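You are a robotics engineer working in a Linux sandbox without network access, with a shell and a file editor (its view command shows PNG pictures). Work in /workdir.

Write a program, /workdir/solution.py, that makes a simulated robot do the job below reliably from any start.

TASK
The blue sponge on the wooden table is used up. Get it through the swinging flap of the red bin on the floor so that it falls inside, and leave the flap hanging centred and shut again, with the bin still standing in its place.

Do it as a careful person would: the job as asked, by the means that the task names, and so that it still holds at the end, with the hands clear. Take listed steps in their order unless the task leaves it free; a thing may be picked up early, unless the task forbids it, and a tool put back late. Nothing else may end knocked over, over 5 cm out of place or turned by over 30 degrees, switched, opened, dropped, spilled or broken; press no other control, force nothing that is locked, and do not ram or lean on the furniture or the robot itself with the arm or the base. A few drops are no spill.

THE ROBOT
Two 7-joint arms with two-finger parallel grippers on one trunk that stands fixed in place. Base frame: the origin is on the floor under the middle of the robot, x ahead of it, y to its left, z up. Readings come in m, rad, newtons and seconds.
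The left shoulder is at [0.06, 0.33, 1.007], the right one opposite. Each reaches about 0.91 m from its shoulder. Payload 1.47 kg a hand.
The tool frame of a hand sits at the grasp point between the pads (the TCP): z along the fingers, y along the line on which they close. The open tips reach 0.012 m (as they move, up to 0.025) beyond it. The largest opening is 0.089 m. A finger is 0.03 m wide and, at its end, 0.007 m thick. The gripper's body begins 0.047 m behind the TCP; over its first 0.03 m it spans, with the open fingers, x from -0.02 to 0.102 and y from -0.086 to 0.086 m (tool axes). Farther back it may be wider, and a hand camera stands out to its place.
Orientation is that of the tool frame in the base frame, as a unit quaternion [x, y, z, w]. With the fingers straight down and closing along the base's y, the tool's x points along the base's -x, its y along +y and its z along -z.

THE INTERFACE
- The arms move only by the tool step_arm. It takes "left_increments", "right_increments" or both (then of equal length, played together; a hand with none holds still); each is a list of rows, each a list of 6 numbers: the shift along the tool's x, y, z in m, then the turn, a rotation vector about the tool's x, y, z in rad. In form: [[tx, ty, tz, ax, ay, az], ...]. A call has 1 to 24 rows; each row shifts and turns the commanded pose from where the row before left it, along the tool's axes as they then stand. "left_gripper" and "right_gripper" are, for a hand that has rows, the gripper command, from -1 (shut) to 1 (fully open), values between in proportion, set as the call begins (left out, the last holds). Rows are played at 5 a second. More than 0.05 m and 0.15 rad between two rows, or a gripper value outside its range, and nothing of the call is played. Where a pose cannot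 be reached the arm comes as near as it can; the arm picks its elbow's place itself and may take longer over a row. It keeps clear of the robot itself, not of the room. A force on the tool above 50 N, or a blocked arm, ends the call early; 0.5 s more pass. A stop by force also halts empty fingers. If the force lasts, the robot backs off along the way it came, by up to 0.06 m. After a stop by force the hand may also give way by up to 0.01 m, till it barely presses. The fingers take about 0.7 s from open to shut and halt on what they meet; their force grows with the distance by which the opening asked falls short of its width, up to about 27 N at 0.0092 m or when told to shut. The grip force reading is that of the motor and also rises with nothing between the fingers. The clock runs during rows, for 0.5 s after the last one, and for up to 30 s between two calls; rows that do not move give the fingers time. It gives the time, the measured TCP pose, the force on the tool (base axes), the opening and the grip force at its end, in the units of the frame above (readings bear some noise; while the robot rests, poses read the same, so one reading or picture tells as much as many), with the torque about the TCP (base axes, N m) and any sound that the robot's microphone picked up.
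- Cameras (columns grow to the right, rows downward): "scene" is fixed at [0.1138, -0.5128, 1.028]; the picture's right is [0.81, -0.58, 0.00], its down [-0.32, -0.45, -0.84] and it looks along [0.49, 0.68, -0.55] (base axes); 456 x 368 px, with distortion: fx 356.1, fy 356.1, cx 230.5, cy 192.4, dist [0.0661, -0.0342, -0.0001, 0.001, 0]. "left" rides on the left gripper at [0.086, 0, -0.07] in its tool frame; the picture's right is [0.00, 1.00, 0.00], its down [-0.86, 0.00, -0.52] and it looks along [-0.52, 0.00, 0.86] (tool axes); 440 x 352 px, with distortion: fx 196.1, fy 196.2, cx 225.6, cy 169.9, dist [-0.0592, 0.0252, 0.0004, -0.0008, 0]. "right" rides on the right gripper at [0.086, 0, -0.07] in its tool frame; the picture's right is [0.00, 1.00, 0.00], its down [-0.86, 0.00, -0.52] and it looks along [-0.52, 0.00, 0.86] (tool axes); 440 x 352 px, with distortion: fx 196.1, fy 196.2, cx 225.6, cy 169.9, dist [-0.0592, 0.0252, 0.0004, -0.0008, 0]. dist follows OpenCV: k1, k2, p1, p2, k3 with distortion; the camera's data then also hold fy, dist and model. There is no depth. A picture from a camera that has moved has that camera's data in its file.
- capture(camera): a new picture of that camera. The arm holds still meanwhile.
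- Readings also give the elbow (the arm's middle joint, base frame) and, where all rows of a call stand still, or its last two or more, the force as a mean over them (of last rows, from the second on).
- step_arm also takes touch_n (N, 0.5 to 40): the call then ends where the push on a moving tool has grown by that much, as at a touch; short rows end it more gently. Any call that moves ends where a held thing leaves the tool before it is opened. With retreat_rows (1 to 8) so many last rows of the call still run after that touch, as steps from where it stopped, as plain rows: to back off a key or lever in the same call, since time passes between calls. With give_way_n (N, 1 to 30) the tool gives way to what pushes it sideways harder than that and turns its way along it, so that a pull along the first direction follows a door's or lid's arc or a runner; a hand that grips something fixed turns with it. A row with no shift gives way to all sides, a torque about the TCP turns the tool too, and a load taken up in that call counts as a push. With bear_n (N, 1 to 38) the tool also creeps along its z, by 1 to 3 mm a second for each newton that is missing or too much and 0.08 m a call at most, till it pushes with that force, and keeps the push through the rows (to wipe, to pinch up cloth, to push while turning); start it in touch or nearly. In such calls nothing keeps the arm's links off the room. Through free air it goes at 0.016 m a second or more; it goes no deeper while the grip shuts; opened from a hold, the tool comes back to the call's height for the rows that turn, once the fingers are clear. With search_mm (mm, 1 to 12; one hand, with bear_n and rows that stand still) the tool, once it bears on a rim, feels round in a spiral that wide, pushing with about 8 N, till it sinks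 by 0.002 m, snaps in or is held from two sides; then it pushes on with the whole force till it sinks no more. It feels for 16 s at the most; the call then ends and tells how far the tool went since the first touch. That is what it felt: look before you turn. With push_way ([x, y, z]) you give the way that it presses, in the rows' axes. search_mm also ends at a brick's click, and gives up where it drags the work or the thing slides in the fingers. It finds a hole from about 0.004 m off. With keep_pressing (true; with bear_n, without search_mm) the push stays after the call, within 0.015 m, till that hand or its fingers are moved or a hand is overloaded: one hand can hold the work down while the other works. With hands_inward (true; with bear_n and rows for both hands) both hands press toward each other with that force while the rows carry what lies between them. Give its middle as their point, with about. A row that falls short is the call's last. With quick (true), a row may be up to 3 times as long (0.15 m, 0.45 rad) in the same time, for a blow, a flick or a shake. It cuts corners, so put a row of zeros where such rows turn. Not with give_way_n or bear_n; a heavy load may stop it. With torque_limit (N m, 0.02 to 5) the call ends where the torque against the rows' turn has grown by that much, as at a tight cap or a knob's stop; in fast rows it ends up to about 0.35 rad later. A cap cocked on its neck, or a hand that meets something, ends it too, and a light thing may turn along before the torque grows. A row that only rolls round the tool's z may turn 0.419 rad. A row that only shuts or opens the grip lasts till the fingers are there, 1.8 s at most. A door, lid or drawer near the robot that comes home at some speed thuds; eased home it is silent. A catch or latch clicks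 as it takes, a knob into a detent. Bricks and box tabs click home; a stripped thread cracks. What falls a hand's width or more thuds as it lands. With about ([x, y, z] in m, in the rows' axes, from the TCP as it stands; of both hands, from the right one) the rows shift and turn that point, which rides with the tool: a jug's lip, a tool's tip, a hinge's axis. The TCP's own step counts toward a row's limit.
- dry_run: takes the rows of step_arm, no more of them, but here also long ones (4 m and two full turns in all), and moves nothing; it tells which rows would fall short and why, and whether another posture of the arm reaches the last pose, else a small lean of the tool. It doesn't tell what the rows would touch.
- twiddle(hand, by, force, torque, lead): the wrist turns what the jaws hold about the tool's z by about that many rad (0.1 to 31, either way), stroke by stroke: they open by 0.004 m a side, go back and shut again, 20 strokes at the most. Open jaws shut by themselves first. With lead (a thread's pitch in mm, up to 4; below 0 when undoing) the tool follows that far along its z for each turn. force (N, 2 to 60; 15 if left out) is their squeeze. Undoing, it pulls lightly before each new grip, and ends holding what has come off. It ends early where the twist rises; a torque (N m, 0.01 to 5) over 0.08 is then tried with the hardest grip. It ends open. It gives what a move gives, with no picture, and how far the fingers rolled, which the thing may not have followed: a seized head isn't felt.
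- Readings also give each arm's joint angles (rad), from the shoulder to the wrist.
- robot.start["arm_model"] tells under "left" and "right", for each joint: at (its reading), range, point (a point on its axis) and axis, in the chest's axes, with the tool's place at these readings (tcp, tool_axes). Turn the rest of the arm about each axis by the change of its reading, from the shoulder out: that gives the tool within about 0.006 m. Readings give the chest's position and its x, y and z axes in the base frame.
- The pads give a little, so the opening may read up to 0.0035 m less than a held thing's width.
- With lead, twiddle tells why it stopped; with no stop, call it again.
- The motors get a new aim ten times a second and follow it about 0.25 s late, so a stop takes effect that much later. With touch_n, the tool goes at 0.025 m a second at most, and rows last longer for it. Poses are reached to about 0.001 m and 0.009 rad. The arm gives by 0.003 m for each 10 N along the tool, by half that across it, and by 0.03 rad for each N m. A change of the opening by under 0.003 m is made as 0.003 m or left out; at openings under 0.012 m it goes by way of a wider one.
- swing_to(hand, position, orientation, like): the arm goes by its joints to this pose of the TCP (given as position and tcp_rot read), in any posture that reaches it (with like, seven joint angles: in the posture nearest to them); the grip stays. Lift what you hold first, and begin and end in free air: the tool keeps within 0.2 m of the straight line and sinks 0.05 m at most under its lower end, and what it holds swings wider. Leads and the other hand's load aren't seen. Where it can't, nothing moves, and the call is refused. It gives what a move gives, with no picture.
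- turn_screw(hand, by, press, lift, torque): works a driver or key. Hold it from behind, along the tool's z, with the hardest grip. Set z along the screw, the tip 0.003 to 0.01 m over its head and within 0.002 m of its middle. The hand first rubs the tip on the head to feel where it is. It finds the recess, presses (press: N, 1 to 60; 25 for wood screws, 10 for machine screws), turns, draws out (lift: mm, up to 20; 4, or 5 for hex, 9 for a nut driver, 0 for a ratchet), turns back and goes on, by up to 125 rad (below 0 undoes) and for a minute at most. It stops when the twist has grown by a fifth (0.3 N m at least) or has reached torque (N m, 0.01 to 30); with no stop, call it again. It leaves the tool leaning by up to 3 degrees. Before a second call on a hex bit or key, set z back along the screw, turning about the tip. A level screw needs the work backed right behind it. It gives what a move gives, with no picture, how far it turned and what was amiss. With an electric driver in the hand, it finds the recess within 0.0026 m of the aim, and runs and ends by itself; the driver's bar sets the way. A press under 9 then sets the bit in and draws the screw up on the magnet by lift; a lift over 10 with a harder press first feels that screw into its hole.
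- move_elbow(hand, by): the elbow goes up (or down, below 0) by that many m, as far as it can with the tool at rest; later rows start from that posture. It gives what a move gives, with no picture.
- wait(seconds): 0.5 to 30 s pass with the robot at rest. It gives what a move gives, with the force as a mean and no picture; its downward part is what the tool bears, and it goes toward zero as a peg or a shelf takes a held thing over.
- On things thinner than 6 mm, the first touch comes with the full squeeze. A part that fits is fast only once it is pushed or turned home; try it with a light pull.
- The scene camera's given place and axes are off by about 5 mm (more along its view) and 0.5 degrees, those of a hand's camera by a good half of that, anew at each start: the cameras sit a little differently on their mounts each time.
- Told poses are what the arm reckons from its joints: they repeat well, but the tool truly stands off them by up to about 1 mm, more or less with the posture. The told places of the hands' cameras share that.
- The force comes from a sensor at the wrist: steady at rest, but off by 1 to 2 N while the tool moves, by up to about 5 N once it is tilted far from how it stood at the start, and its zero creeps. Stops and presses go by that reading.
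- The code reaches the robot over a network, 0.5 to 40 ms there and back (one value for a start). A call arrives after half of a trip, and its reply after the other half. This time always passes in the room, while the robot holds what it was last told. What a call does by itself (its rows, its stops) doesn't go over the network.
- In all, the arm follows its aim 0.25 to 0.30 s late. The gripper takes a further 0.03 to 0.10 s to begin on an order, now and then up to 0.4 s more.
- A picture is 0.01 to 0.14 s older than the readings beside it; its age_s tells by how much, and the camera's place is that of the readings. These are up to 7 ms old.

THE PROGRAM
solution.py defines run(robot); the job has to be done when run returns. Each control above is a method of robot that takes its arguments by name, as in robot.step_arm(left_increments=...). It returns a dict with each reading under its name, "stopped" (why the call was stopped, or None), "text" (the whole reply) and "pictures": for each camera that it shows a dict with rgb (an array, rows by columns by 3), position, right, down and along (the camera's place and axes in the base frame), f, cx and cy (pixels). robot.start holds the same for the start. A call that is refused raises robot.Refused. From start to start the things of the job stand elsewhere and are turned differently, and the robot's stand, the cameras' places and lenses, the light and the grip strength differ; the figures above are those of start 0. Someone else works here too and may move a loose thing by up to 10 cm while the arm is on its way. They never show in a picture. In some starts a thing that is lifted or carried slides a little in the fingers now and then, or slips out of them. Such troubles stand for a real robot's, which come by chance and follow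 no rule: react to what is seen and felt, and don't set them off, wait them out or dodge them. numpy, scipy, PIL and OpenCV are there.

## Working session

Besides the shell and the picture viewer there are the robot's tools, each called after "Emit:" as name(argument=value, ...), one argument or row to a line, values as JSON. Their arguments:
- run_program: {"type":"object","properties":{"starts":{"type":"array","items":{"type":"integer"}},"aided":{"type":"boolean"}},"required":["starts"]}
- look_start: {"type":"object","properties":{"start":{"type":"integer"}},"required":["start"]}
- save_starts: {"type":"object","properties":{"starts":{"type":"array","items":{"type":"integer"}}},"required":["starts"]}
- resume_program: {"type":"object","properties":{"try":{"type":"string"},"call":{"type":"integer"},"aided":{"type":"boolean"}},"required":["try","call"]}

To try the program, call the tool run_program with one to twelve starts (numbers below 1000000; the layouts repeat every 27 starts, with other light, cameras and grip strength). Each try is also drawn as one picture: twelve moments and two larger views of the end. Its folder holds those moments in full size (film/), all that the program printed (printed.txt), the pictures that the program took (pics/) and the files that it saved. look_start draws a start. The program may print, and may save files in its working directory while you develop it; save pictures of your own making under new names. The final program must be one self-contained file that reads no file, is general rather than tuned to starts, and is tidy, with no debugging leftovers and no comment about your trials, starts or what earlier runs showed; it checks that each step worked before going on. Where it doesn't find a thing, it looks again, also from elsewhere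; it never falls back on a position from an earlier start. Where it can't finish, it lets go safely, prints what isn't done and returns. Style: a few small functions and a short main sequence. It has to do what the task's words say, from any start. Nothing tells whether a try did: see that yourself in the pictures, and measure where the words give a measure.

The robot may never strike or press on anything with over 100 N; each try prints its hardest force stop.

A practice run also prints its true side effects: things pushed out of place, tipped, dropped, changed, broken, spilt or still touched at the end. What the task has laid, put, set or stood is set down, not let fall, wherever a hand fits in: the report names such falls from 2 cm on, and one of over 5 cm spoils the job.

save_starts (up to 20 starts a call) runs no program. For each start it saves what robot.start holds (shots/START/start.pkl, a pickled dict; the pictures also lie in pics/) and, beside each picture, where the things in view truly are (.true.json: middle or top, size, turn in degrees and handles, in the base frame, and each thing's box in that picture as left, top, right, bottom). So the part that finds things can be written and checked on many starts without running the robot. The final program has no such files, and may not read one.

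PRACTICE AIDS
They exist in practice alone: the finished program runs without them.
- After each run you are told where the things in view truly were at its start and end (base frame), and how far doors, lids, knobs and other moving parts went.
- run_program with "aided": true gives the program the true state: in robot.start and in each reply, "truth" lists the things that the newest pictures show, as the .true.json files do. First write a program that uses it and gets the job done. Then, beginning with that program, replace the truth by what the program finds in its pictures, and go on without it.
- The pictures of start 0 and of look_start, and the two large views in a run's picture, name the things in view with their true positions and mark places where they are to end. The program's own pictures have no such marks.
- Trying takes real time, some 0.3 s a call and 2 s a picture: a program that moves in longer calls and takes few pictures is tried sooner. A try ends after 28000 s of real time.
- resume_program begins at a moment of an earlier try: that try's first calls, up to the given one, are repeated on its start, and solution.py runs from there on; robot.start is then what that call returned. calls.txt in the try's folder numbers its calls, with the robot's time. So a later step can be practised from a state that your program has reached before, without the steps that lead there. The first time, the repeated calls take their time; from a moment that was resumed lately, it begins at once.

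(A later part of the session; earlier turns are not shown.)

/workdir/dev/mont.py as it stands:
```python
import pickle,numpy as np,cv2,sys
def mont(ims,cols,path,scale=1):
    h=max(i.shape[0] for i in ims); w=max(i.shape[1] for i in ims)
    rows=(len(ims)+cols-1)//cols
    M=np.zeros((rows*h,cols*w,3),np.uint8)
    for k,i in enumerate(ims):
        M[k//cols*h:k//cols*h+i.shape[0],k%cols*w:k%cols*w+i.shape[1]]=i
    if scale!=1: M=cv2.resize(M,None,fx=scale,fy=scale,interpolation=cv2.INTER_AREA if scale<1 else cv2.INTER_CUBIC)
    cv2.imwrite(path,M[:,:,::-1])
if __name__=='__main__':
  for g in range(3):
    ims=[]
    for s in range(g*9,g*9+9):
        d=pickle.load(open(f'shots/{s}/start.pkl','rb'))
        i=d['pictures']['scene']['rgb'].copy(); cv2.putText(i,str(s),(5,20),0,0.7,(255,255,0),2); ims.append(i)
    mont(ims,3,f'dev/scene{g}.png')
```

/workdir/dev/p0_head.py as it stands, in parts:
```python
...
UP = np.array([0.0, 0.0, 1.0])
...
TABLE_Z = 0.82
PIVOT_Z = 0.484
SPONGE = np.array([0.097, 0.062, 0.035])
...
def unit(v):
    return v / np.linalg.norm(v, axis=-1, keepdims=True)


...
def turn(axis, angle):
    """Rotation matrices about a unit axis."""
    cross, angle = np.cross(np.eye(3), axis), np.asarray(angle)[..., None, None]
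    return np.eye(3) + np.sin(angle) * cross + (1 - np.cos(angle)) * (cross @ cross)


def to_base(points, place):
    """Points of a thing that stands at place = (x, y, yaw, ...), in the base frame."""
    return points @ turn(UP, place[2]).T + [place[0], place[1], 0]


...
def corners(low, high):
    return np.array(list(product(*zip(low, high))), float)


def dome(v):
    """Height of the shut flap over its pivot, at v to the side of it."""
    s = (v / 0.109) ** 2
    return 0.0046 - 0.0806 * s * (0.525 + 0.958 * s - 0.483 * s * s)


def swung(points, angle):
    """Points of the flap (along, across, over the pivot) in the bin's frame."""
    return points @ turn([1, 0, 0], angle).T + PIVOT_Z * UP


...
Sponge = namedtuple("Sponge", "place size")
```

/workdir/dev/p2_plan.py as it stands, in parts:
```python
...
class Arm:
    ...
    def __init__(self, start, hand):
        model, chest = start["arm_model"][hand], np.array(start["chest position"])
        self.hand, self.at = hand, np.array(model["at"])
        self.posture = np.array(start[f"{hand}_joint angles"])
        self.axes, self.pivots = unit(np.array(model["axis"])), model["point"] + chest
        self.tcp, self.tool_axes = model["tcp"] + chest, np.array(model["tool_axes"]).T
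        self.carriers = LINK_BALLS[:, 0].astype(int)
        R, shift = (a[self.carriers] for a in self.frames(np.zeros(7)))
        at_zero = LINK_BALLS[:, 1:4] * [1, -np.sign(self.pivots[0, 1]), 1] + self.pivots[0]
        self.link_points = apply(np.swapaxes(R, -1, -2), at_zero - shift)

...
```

View /workdir/dev/v.png

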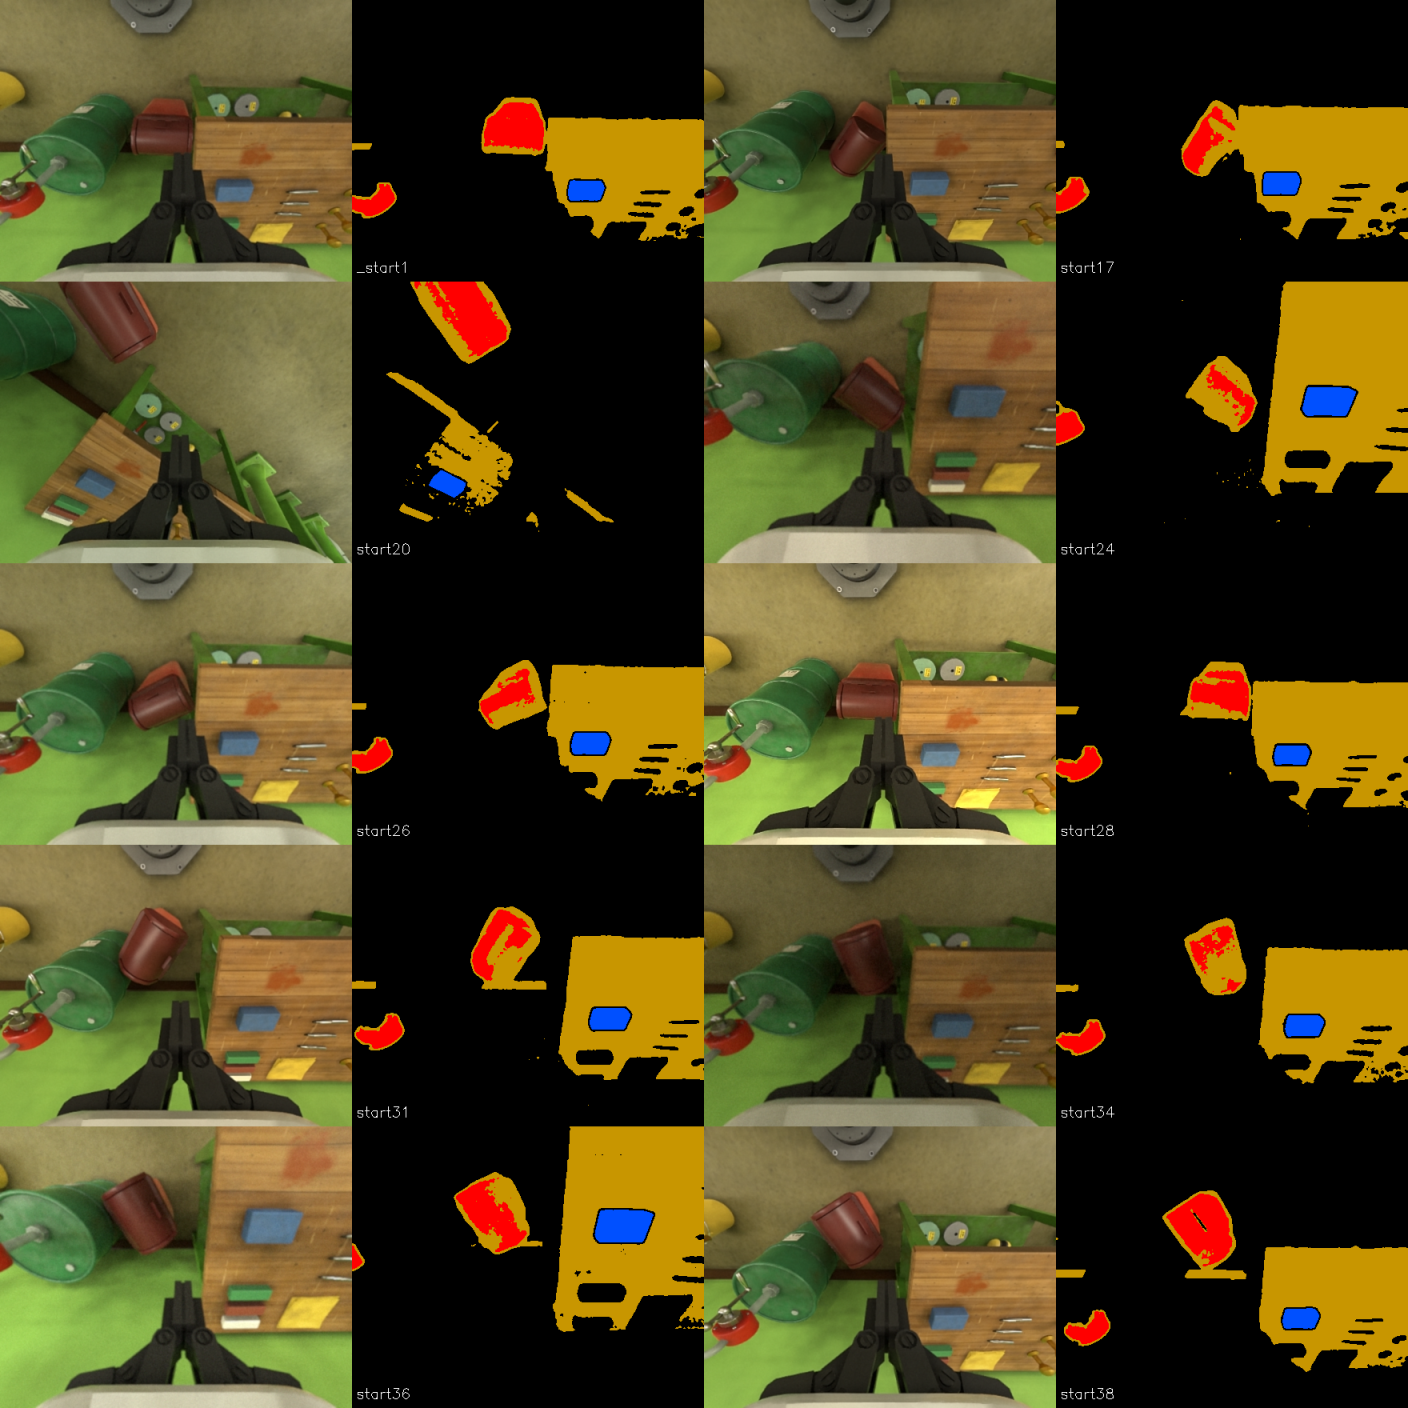

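```bash
cd /workdir/dev; cat > p1_see.py <<'EOF'


# ---------------------------------------------------------------- seeing

# hues: the range of a thing's hue, with soft ends; mix: the channel that shows its edges.
Colour = namedtuple("Colour", "hues mix")
RED = Colour((-30, -15, 16, 27), (1, -1, 0))
WOOD = Colour((17, 24, 36, 44), (1, -1, 0))
BLUE = Colour((160, 185, 240, 260), (-1, 0, 1))
Fit = namedtuple("Fit", "support share values")


class View:
    """A picture without distortion. A camera error is a shift and a turn in its own axes."""

    def __init__(self, picture):
        self.lens = np.array([[picture["f"], 0, picture["cx"]],
                              [0, picture.get("fy", picture["f"]), picture["cy"]], [0, 0, 1]])
        rgb = cv2.undistort(picture["rgb"], self.lens, np.array(picture.get("dist", [0.0] * 5)))
        self.rgb = cv2.GaussianBlur(rgb.astype(np.float32), (0, 0), 0.8)
        self.eye = np.array(picture["position"])
        self.axes = np.array([picture["right"], picture["down"], picture["along"]])

    def project(self, points, error=np.zeros(6)):
        seen = ((points - self.eye) @ self.axes.T - error[:3]) @ cv2.Rodrigues(error[3:])[0] @ self.lens.T
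        return seen[..., :2] / np.maximum(seen[..., 2:], 1e-3)

    def likeness(self, colour):
        """How much each pixel has this colour, from 0 to 1."""
        hue, saturation, value = cv2.split(cv2.cvtColor(self.rgb, cv2.COLOR_RGB2HSV))
        hue = (hue + 60) % 360 - 60
        return np.interp(hue, colour.hues, (0, 1, 1, 0)) * (saturation > 0.22) * (value > 12)

    def outline(self, parts, error):
        """Spots on the outline of convex parts, as blends of their vertices, and its normals there."""
        vertices = np.vstack(parts)
        pixels, depth = self.project(vertices, error), (vertices - self.eye) @ self.axes[2]
        firsts = np.cumsum([0] + [len(part) for part in parts])
        hulls = [a + cv2.convexHull(pixels[a:b].astype(np.float32), returnPoints=False)[:, 0]
                 for a, b in zip(firsts, firsts[1:])]
        a, b = np.concatenate(hulls), np.concatenate([np.roll(hull, -1) for hull in hulls])
        normals = (pixels[b] - pixels[a]) @ [[0, -1], [1, 0]]
        counts = np.clip(np.linalg.norm(normals, axis=1) / 2.5, 1, 200).astype(int)
        side = np.repeat(np.arange(len(a)), counts)
        t = np.concatenate([(np.arange(n) + 0.5) / n for n in counts])
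        t = (t * depth[a[side]] / (t * depth[a[side]] + (1 - t) * depth[b[side]]))[:, None]
        blends = (1 - t) * np.eye(len(vertices))[a[side]] + t * np.eye(len(vertices))[b[side]]
        spots, normals = self.project(blends @ vertices, error), unit(normals + 1e-9)
        beyond = (spots + 0.3 * normals[side]) @ normals.T - (pixels[a] * normals).sum(1)
        starts = np.cumsum([0] + [len(hull) for hull in hulls[:-1]])
        shown = (np.maximum.reduceat(beyond, starts, axis=1) > 0).all(1)
        shown &= ((spots > 4) & (spots < np.array(self.rgb.shape[1::-1]) - 5)).all(1)
        shown &= (depth[a[side]] > 0.02) & (depth[b[side]] > 0.02)
        return blends[shown], spots[shown], normals[side][shown]

    def edges(self, colour, parts, error, reach):
        """For spots on the outline: where the colour really ends, and whether it does within reach."""
        blends, spots, normals = self.outline(parts, error)
        steps = np.arange(-reach - 1, reach + 1.1, 0.5)
        x, y = np.moveaxis(spots[:, None] + steps[:, None] * normals[:, None], -1, 0)
        profile = map_coordinates(self.rgb @ colour.mix, [y, x], order=1, mode="nearest")
        fall = profile[:, :-4] - profile[:, 4:]
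        peak = fall[:, 1:-1].argmax(1)
        before, top, after = (fall[np.arange(len(fall)), peak + i] for i in range(3))
        offset = steps[peak + 3] + 0.25 * (before - after) / np.minimum(before - 2 * top + after, -1e-6)
        found = (top > 4) & (top >= np.maximum(before, after))
        return blends, spots + (found * offset)[:, None] * normals, normals, found


def fit_outline(views, colour, shape, guess, spread, reaches=(8, 5, 3, 2)):
    """Adjusts guess, and each camera's error, till the outline of shape(guess) lies on edges."""
    n = len(guess)
    start = np.r_[guess, np.zeros(6 * len(views))]
    spread = np.r_[spread, np.tile(np.repeat([0.003, 0.005], 3), len(views))]

    def unpack(change):
        values = start + change * spread
        return shape(values[:n]), values[n:].reshape(-1, 6)

    def misses(change):
        parts, errors = unpack(change)
        return np.concatenate([((view.project(blends @ np.vstack(parts), error) - pixels) * normals).sum(1)
                               for view, error, (blends, pixels, normals, _) in zip(views, errors, edges)])

    change, identity = np.zeros(len(start)), np.eye(len(start))
    for reach in reaches:
        parts, errors = unpack(change)
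        edges = [view.edges(colour, parts, error, reach) for view, error in zip(views, errors)]
        found, miss = np.concatenate([edge[3] for edge in edges]), misses(change)
        J = np.array([misses(change + 1e-3 * step) - miss for step in identity]) * 1e3
        for _ in range(4):
            weighted = J * found / (1 + (4 * miss / reach) ** 2)
            step = -np.linalg.solve(weighted @ J.T + 2 * identity, weighted @ miss + 2 * change)
            change, miss = change + step, miss + step @ J
    agreeing = (found * np.exp(-miss ** 2)).sum()
    return Fit(agreeing - 0.3 * len(miss), agreeing / max(len(miss), 60), (start + change * spread)[:n])


def best_fit(fits):
    return max(fits, key=lambda fit: fit.support)


def likeliest(views, colour, points, weights, xs, ys, yaws):
    """For each yaw the place on a grid where the weighted points show most of the colour."""
    grid, places = np.array(list(product(xs, ys, [0]))), []
    maps = [np.pad(view.likeness(colour), 1) for view in views]
    for yaw in yaws:
        score = 0
        for view, likeness in zip(views, maps):
            pixels = view.project(grid[:, None] + points @ turn(UP, yaw).T) + 1.5
            x, y = np.clip(pixels, 0, np.array(likeness.shape[::-1]) - 1).astype(int).T
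            score = score + weights @ likeness[y, x]
        places.append((score.max(), *grid[score.argmax(), :2], yaw))
    return np.array(sorted(places, reverse=True))[:, 1:]


def rounded(half_length, half_width, radius, z):
    t = np.linspace(0, np.pi / 2, 4)
    quarter = np.c_[half_length + radius * (np.cos(t) - 1), half_width + radius * (np.sin(t) - 1), z + 0 * t]
    return np.vstack([quarter * [i, j, 1] for i in (1, -1) for j in (1, -1)])


def bin_parts():
    """Body, skirt and the two end arches in the bin's frame; the flap from its pivot."""
    s = np.linspace(-1, 1, 21)
    height = 0.494 - 0.099 * s ** 2 * (0.3 + 1.3 * s ** 2 - 0.6 * s ** 4)
    arch = np.vstack([np.c_[u + 0 * s, 0.118 * s, height] for u in (0.138, 0.155)])
    flap = np.vstack([np.c_[u + 0 * s, 0.109 * s, dome(0.109 * s)] for u in (-0.13, 0.13)])
    return [np.r_[rounded(0.129, 0.099, 0.038, 0), rounded(0.152, 0.124, 0.044, 0.39)],
            np.r_[rounded(0.16, 0.13, 0.044, 0.364), rounded(0.16, 0.13, 0.044, 0.393)],
            arch, arch * [-1, 1, 1]], flap


BIN_FRAME, FLAP = bin_parts()


def bin_shape(place):
    return [to_base(part, place) for part in (*BIN_FRAME, swung(FLAP, place[3]))]


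def see_table(views):
    """Place (x, y, yaw) of the table's near corner, or None."""
    along = np.linspace(0.02, 0.4, 8)
    rims = [np.r_[np.c_[along, 0 * along + inset], np.c_[0 * along + inset, along]] for inset in (0.02, -0.03)]
    points = np.c_[np.vstack(rims), np.full(32, TABLE_Z)]
    guesses = likeliest(views, WOOD, points, np.repeat([1, -1], 16), np.arange(0, 1, 0.02),
                        np.arange(-0.3, 0.7, 0.02), np.radians(np.arange(-72, 73, 6)))
    top = corners((0, 0, TABLE_Z - 0.04), (0.56, 0.6, TABLE_Z))
    fit = best_fit(fit_outline(views, WOOD, lambda place: [to_base(top, place)], guess, (0.03, 0.03, 0.1),
                               (14, 8, 4, 2)) for guess in guesses[:4])
    return fit


def see_bin(views, known=None):
    """Place (x, y, yaw, flap angle) of the bin, or None; first tried where it was known to be."""
    def fit_at(places, angles):
        return best_fit(fit_outline(views, RED, bin_shape, (*place[:3], angle), (0.03, 0.03, 0.2, 0.2))
                        for place in places for angle in angles)

    if known is not None:
        fit = fit_at([known], np.radians([-56, -40, -25, -10, 0, 10, 25, 40, 56]))
        return fit
    points = np.array([(u, v, PIVOT_Z + dome(v * 0.9)) for u in np.linspace(-0.14, 0.14, 5)
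                       for v in np.linspace(-0.115, 0.115, 5)])
    guesses = likeliest(views, RED, points, np.ones(25), np.arange(0.15, 1, 0.01),
                        np.arange(-0.6, 0.6, 0.01), np.radians(np.arange(0, 180, 20)))
    return fit_at(guesses, [0])


def see_sponge(views, table):
    """The sponge on the table, on whichever face it lies, or None."""
    xs, ys = (np.arange(low, high, 0.008) for low, high in
              zip(*np.percentile(to_base(corners((0, 0, 0), (0.56, 0.6, 0)), table)[:, :2], (0, 100), axis=0)))
    fits = []
    for size in (SPONGE, SPONGE[[0, 2, 1]], SPONGE[[1, 2, 0]]):
        box = corners((-0.5, -0.5, 0), (0.5, 0.5, 1)) * size + TABLE_Z * UP
        inner = 0.9 * box + 0.1 * box.mean(0)
        guesses = likeliest(views, BLUE, np.r_[inner, (inner + box.mean(0)) / 2], np.ones(16), xs, ys,
                            np.radians(np.arange(0, 180, 30)))
        for guess in guesses[:3]:
            fit = fit_outline(views, BLUE, lambda place: [to_base(box, place)], guess, (0.02, 0.02, 0.5),
                              (14, 8, 4, 3))
            fits.append(fit._replace(values=Sponge(fit.values, size)))
    return best_fit(fits)
EOF
cat > tv.py <<'EOF'
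import time,sys,os,glob,pickle
os.environ['OMP_NUM_THREADS']='1';os.environ['OPENBLAS_NUM_THREADS']='1'
from mont import mont
exec(''.join(open('/workdir/dev/'+f).read() for f in ('p0_head.py','p1_see.py','p2_plan.py')))
cv2.setNumThreads(1)
np.set_printoptions(precision=1,suppress=True,linewidth=200)
def T(l): return {x['name']:x for x in l[3]}
def tbin(l):
    t=T(l);b=t['oily rag bin'];f=t.get('oily rag bin flap')
    return np.array([*b['centre'][:2],np.arctan2(f['axis'][1],f['axis'][0]) if f else np.radians(b['yaw']),np.radians(f['now']) if f else 0])
def tsp(l):
    sp=T(l)['sponge'];c=np.array(sp['corners']);e=c[1]-c[0];f=c[3]-c[0]
    if np.linalg.norm(f)>np.linalg.norm(e): e=f
    return np.array([*sp['centre'][:2],np.arctan2(e[1],e[0])])
def ttab(L):
    sp=tsp(L[0]);y=np.round((sp[2]%np.pi-np.pi/2)/(np.pi/4))*np.pi/4
    return np.r_[to_base(np.array([-.21,-.13,0]),[*sp[:2],y])[:2],y]
def err(a,b):
    d=np.array(a)-b;k=np.round(d[2]/np.pi);d[2]-=k*np.pi
    if len(d)>3: d[3]=a[3]*(-1)**k-b[3]
    return np.r_[d[:2]*1e3,np.degrees(d[2:])]
def overlay(v,parts,z=1):
    im=cv2.resize(np.clip(v.rgb*1.2,0,255).astype(np.uint8),None,fx=z,fy=z,interpolation=cv2.INTER_CUBIC)
    for q in v.outline(parts,np.zeros(6))[1]: im[int((q[1]+.5)*z),int((q[0]+.5)*z)]=(0,255,255)
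    return im
RUNS=[r for r in sorted(glob.glob('/workdir/runs/0*')) if r.split('/')[-1][:3] in ('009','010','011','013') and '009_start1' not in r]
def load(r): return pickle.load(open(r+'/log.pkl','rb'))
def pmap(f,xs):
    from multiprocessing import Pool
    with Pool(2) as P:
        out=[]
        for o in P.imap(f,xs):
            if isinstance(o,str): print(o,flush=True)
            out.append(o)
    return out
EOF
cat > t12.py <<'EOF'
from tv import *
def one(r):
    L=load(r);V=[View(l[2]) for l in L[:eval(sys.argv[1])]];t0=time.time()
    t=see_table(V);t1=time.time();b=see_bin(V);t2=time.time();s=see_sponge(V,t.values);t3=time.time()
    return '%-12s table %.2f %-18s bin %.2f %-22s sponge %.2f %-18s %.0f  t %.1f %.1f %.1f'%(r.split('/')[-1],t.share,err(t.values,ttab(L)),b.share,err(b.values,tbin(L[2])),s.share,err(s.values.place,tsp(L[0])),s.values.size[2]*1e3,t1-t0,t2-t1,t3-t2)
pmap(one,RUNS)
EOF
python3 t12.py 2
```

```text
009_start0   table 0.75 [-2.3  3.3 -0.4]   bin 0.87 [-0.5 -2.7 -0.3 -0. ]  sponge 0.87 [ 5.6 -1.9 -0.2]   35  t 0.3 0.5 0.3
010_start1   table 0.65 [-8.4  3.  -0.4]   bin 0.53 [-21.8  -7.6   1.4  -0.2] sponge 0.84 [-1.  -1.6 -0.9]   35  t 0.3 0.6 0.3
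010_start14  table 0.71 [-4.9  2.8 -0.1]   bin 0.86 [-3.  -0.1 -0.2  0. ]  sponge 0.91 [ 1.3 -1.4 -0.4]   35  t 0.3 0.5 0.3
010_start17  table 0.70 [-8.3  3.6 -0.1]   bin 0.49 [-12.4 -17.1  -0.4  -0. ] sponge 0.93 [-1.1 -1.8 -0.1]   35  t 0.3 0.5 0.3
010_start2   table 0.63 [-8.5  2.2 -0.3]   bin 0.44 [-16.7  -5.4   8.8  -0. ] sponge 0.94 [-3.4 -1.  -0.2]   35  t 0.3 0.5 0.3
010_start20  table 0.44 [-0.5 12.8  0. ]   bin 0.91 [-4.4  1.4  0.4 -0. ]  sponge 0.90 [-1.3 -0.   0.7]   35  t 0.3 0.5 0.5
010_start22  table 0.94 [-13.4   2.8  -0.3] bin 0.87 [-2.2 -4.  -0.  -0. ]  sponge 0.00 [-491.7 -237.6   14.6] 35  t 0.3 0.5 0.5
010_start24  table 0.65 [29.8 10.4 -0.4]   bin 0.74 [-0.1 -1.   0.2  0. ]  sponge 0.96 [-2.  -0.7 -0.5]   35  t 0.3 0.5 0.3
010_start25  table 0.88 [-6.   4.9  0. ]   bin 0.88 [-0.6 -4.4  0.5  0. ]  sponge 0.78 [-1.6 -1.3  1. ]   35  t 0.3 0.5 0.5
010_start26  table 0.72 [-1.9  9.7 -0.7]   bin 0.87 [-1.   1.  -0.7 -1.2]  sponge 0.90 [ 6.8  4.9 -0.9]   35  t 0.3 0.5 0.3
010_start5   table 0.63 [-11.4   6.    0. ] bin 0.86 [ 0.2 -2.1 -0.   0. ]  sponge 0.91 [ 1.7  1.  -0.3]   35  t 0.3 0.5 0.3
011_start28  table 0.53 [-5.9  3.3 -1.4]   bin 0.59 [-13.4  -6.5   0.4   0.4] sponge 0.85 [ 4.3  0.4 -1. ]   35  t 0.3 0.5 0.3
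011_start30  table 0.65 [-3.9  6.8 -0.2]   bin 0.87 [-1.6 -0.8  0.1  0. ]  sponge 0.86 [ 0.6 -0.7  0.1]   35  t 0.3 0.5 0.3
011_start31  table 0.78 [-5.9  4.4 -0.3]   bin 0.90 [-0.4 -1.1 -0.3  0. ]  sponge 0.93 [ 1.   1.6 -0.1]   35  t 0.3 0.5 0.3
011_start33  table 0.78 [-8.8 -0.6 -0.2]   bin 0.33 [-36.4  -0.3   0.9  -0. ] sponge 0.91 [-0.8 -3.2  0.2]   35  t 0.3 0.5 0.3
011_start34  table 0.68 [-6.8  2.7 -0.3]   bin 0.88 [-1.1 -4.5 -0.   0. ]  sponge 0.93 [ 0.8  0.1 -0.5]   35  t 0.3 0.5 0.3
011_start35  table 0.67 [-0.6  1.3 -0.2]   bin 0.88 [ 3.  -4.6  0.5 -0. ]  sponge 0.84 [ 5.2  0.8 -0.8]   35  t 0.3 0.5 0.3
011_start36  table 0.85 [33.9 10.7 -0.2]   bin 0.81 [-0.  -4.3  0.  -0. ]  sponge 0.94 [-0.1 -0.9  0.1]   35  t 0.3 0.5 0.3
011_start37  table 0.73 [-6.8  6.2 -0.6]   bin 0.93 [ 0.4  1.  -0.3  0. ]  sponge 0.92 [ 3.9  2.7 -0.2]   35  t 0.3 0.5 0.3
011_start38  table 0.63 [-6.7  0.7 -0.5]   bin 0.86 [ 0.3 -1.8  0.  -0. ]  sponge 0.88 [ 0.2 -0.8 -1. ]   35  t 0.3 0.5 0.3
011_start39  table 0.63 [-12.4   5.8  -0.4] bin 0.86 [-5.9 -1.7  0.1  0. ]  sponge 0.94 [-0.6  0.6 -0.7]   35  t 0.3 0.5 0.3
011_start40  table 0.74 [-4.7  6.3 -0.2]   bin 0.86 [-1.1  0.4 -0.2  0. ]  sponge 0.88 [ 3.3  3.4 -0.2]   35  t 0.3 0.5 0.3
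011_start47  table 0.37 [ 4.6  8.5 -0.2]   bin 0.86 [-2.4  2.1  0.1 -0. ]  sponge 0.43 [-1.  -1.4 -0.7]   35  t 0.3 0.5 0.5
013_start34  table 0.69 [-7.   2.1 -0.3]   bin 0.87 [-1.2 -4.4  0.1  0. ]  sponge 0.92 [ 1.1  0.3 -0.6]   35  t 0.3 0.5 0.3
```

```bash
cd /workdir/dev; cat > t13.py <<'EOF'
from tv import *
ims=[]
for n in ('010_start1','010_start17','010_start2','011_start33'):
    L=load('/workdir/runs/'+n);V=[View(l[2]) for l in L[:2]];b=see_bin(V);tb=tbin(L[2])
    f=fit_outline(V,RED,bin_shape,tb,(0.03, 0.03, 0.2, 0.2),(4,3,2,2));print(n,b.support,b.share,'from truth',f.support,f.share,err(f.values,tb))
    for v in V:
        c=(v.project(np.r_[tb[:2],.35])*3).astype(int);c=np.maximum(c,190)
        for x in (b.values,tb): ims.append(overlay(v,bin_shape(x),3)[c[1]-170:c[1]+170,c[0]-190:c[0]+190])
mont(ims,4,'v.png')
EOF
python3 t13.py
```

```text
010_start1 48.549758098625865 0.527933136613267 from truth 101.13710707767818 0.7793227823586644 [-5.  -7.6 -0.3  0.5]
010_start17 36.35391007924002 0.4864303080986668 from truth 99.38311676938764 0.8096570090737828 [-0.4 -3.5 -0.2  0. ]
010_start2 27.866633537066093 0.4352749200828451 from truth 119.4365763362571 0.8607351001702211 [-4.   0.4 -0.5  0. ]
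011_start33 6.981130636407855 0.331877308842045 from truth 110.9604540161471 0.8185067944679771 [-3.2 -6.1  0.   0. ]
```

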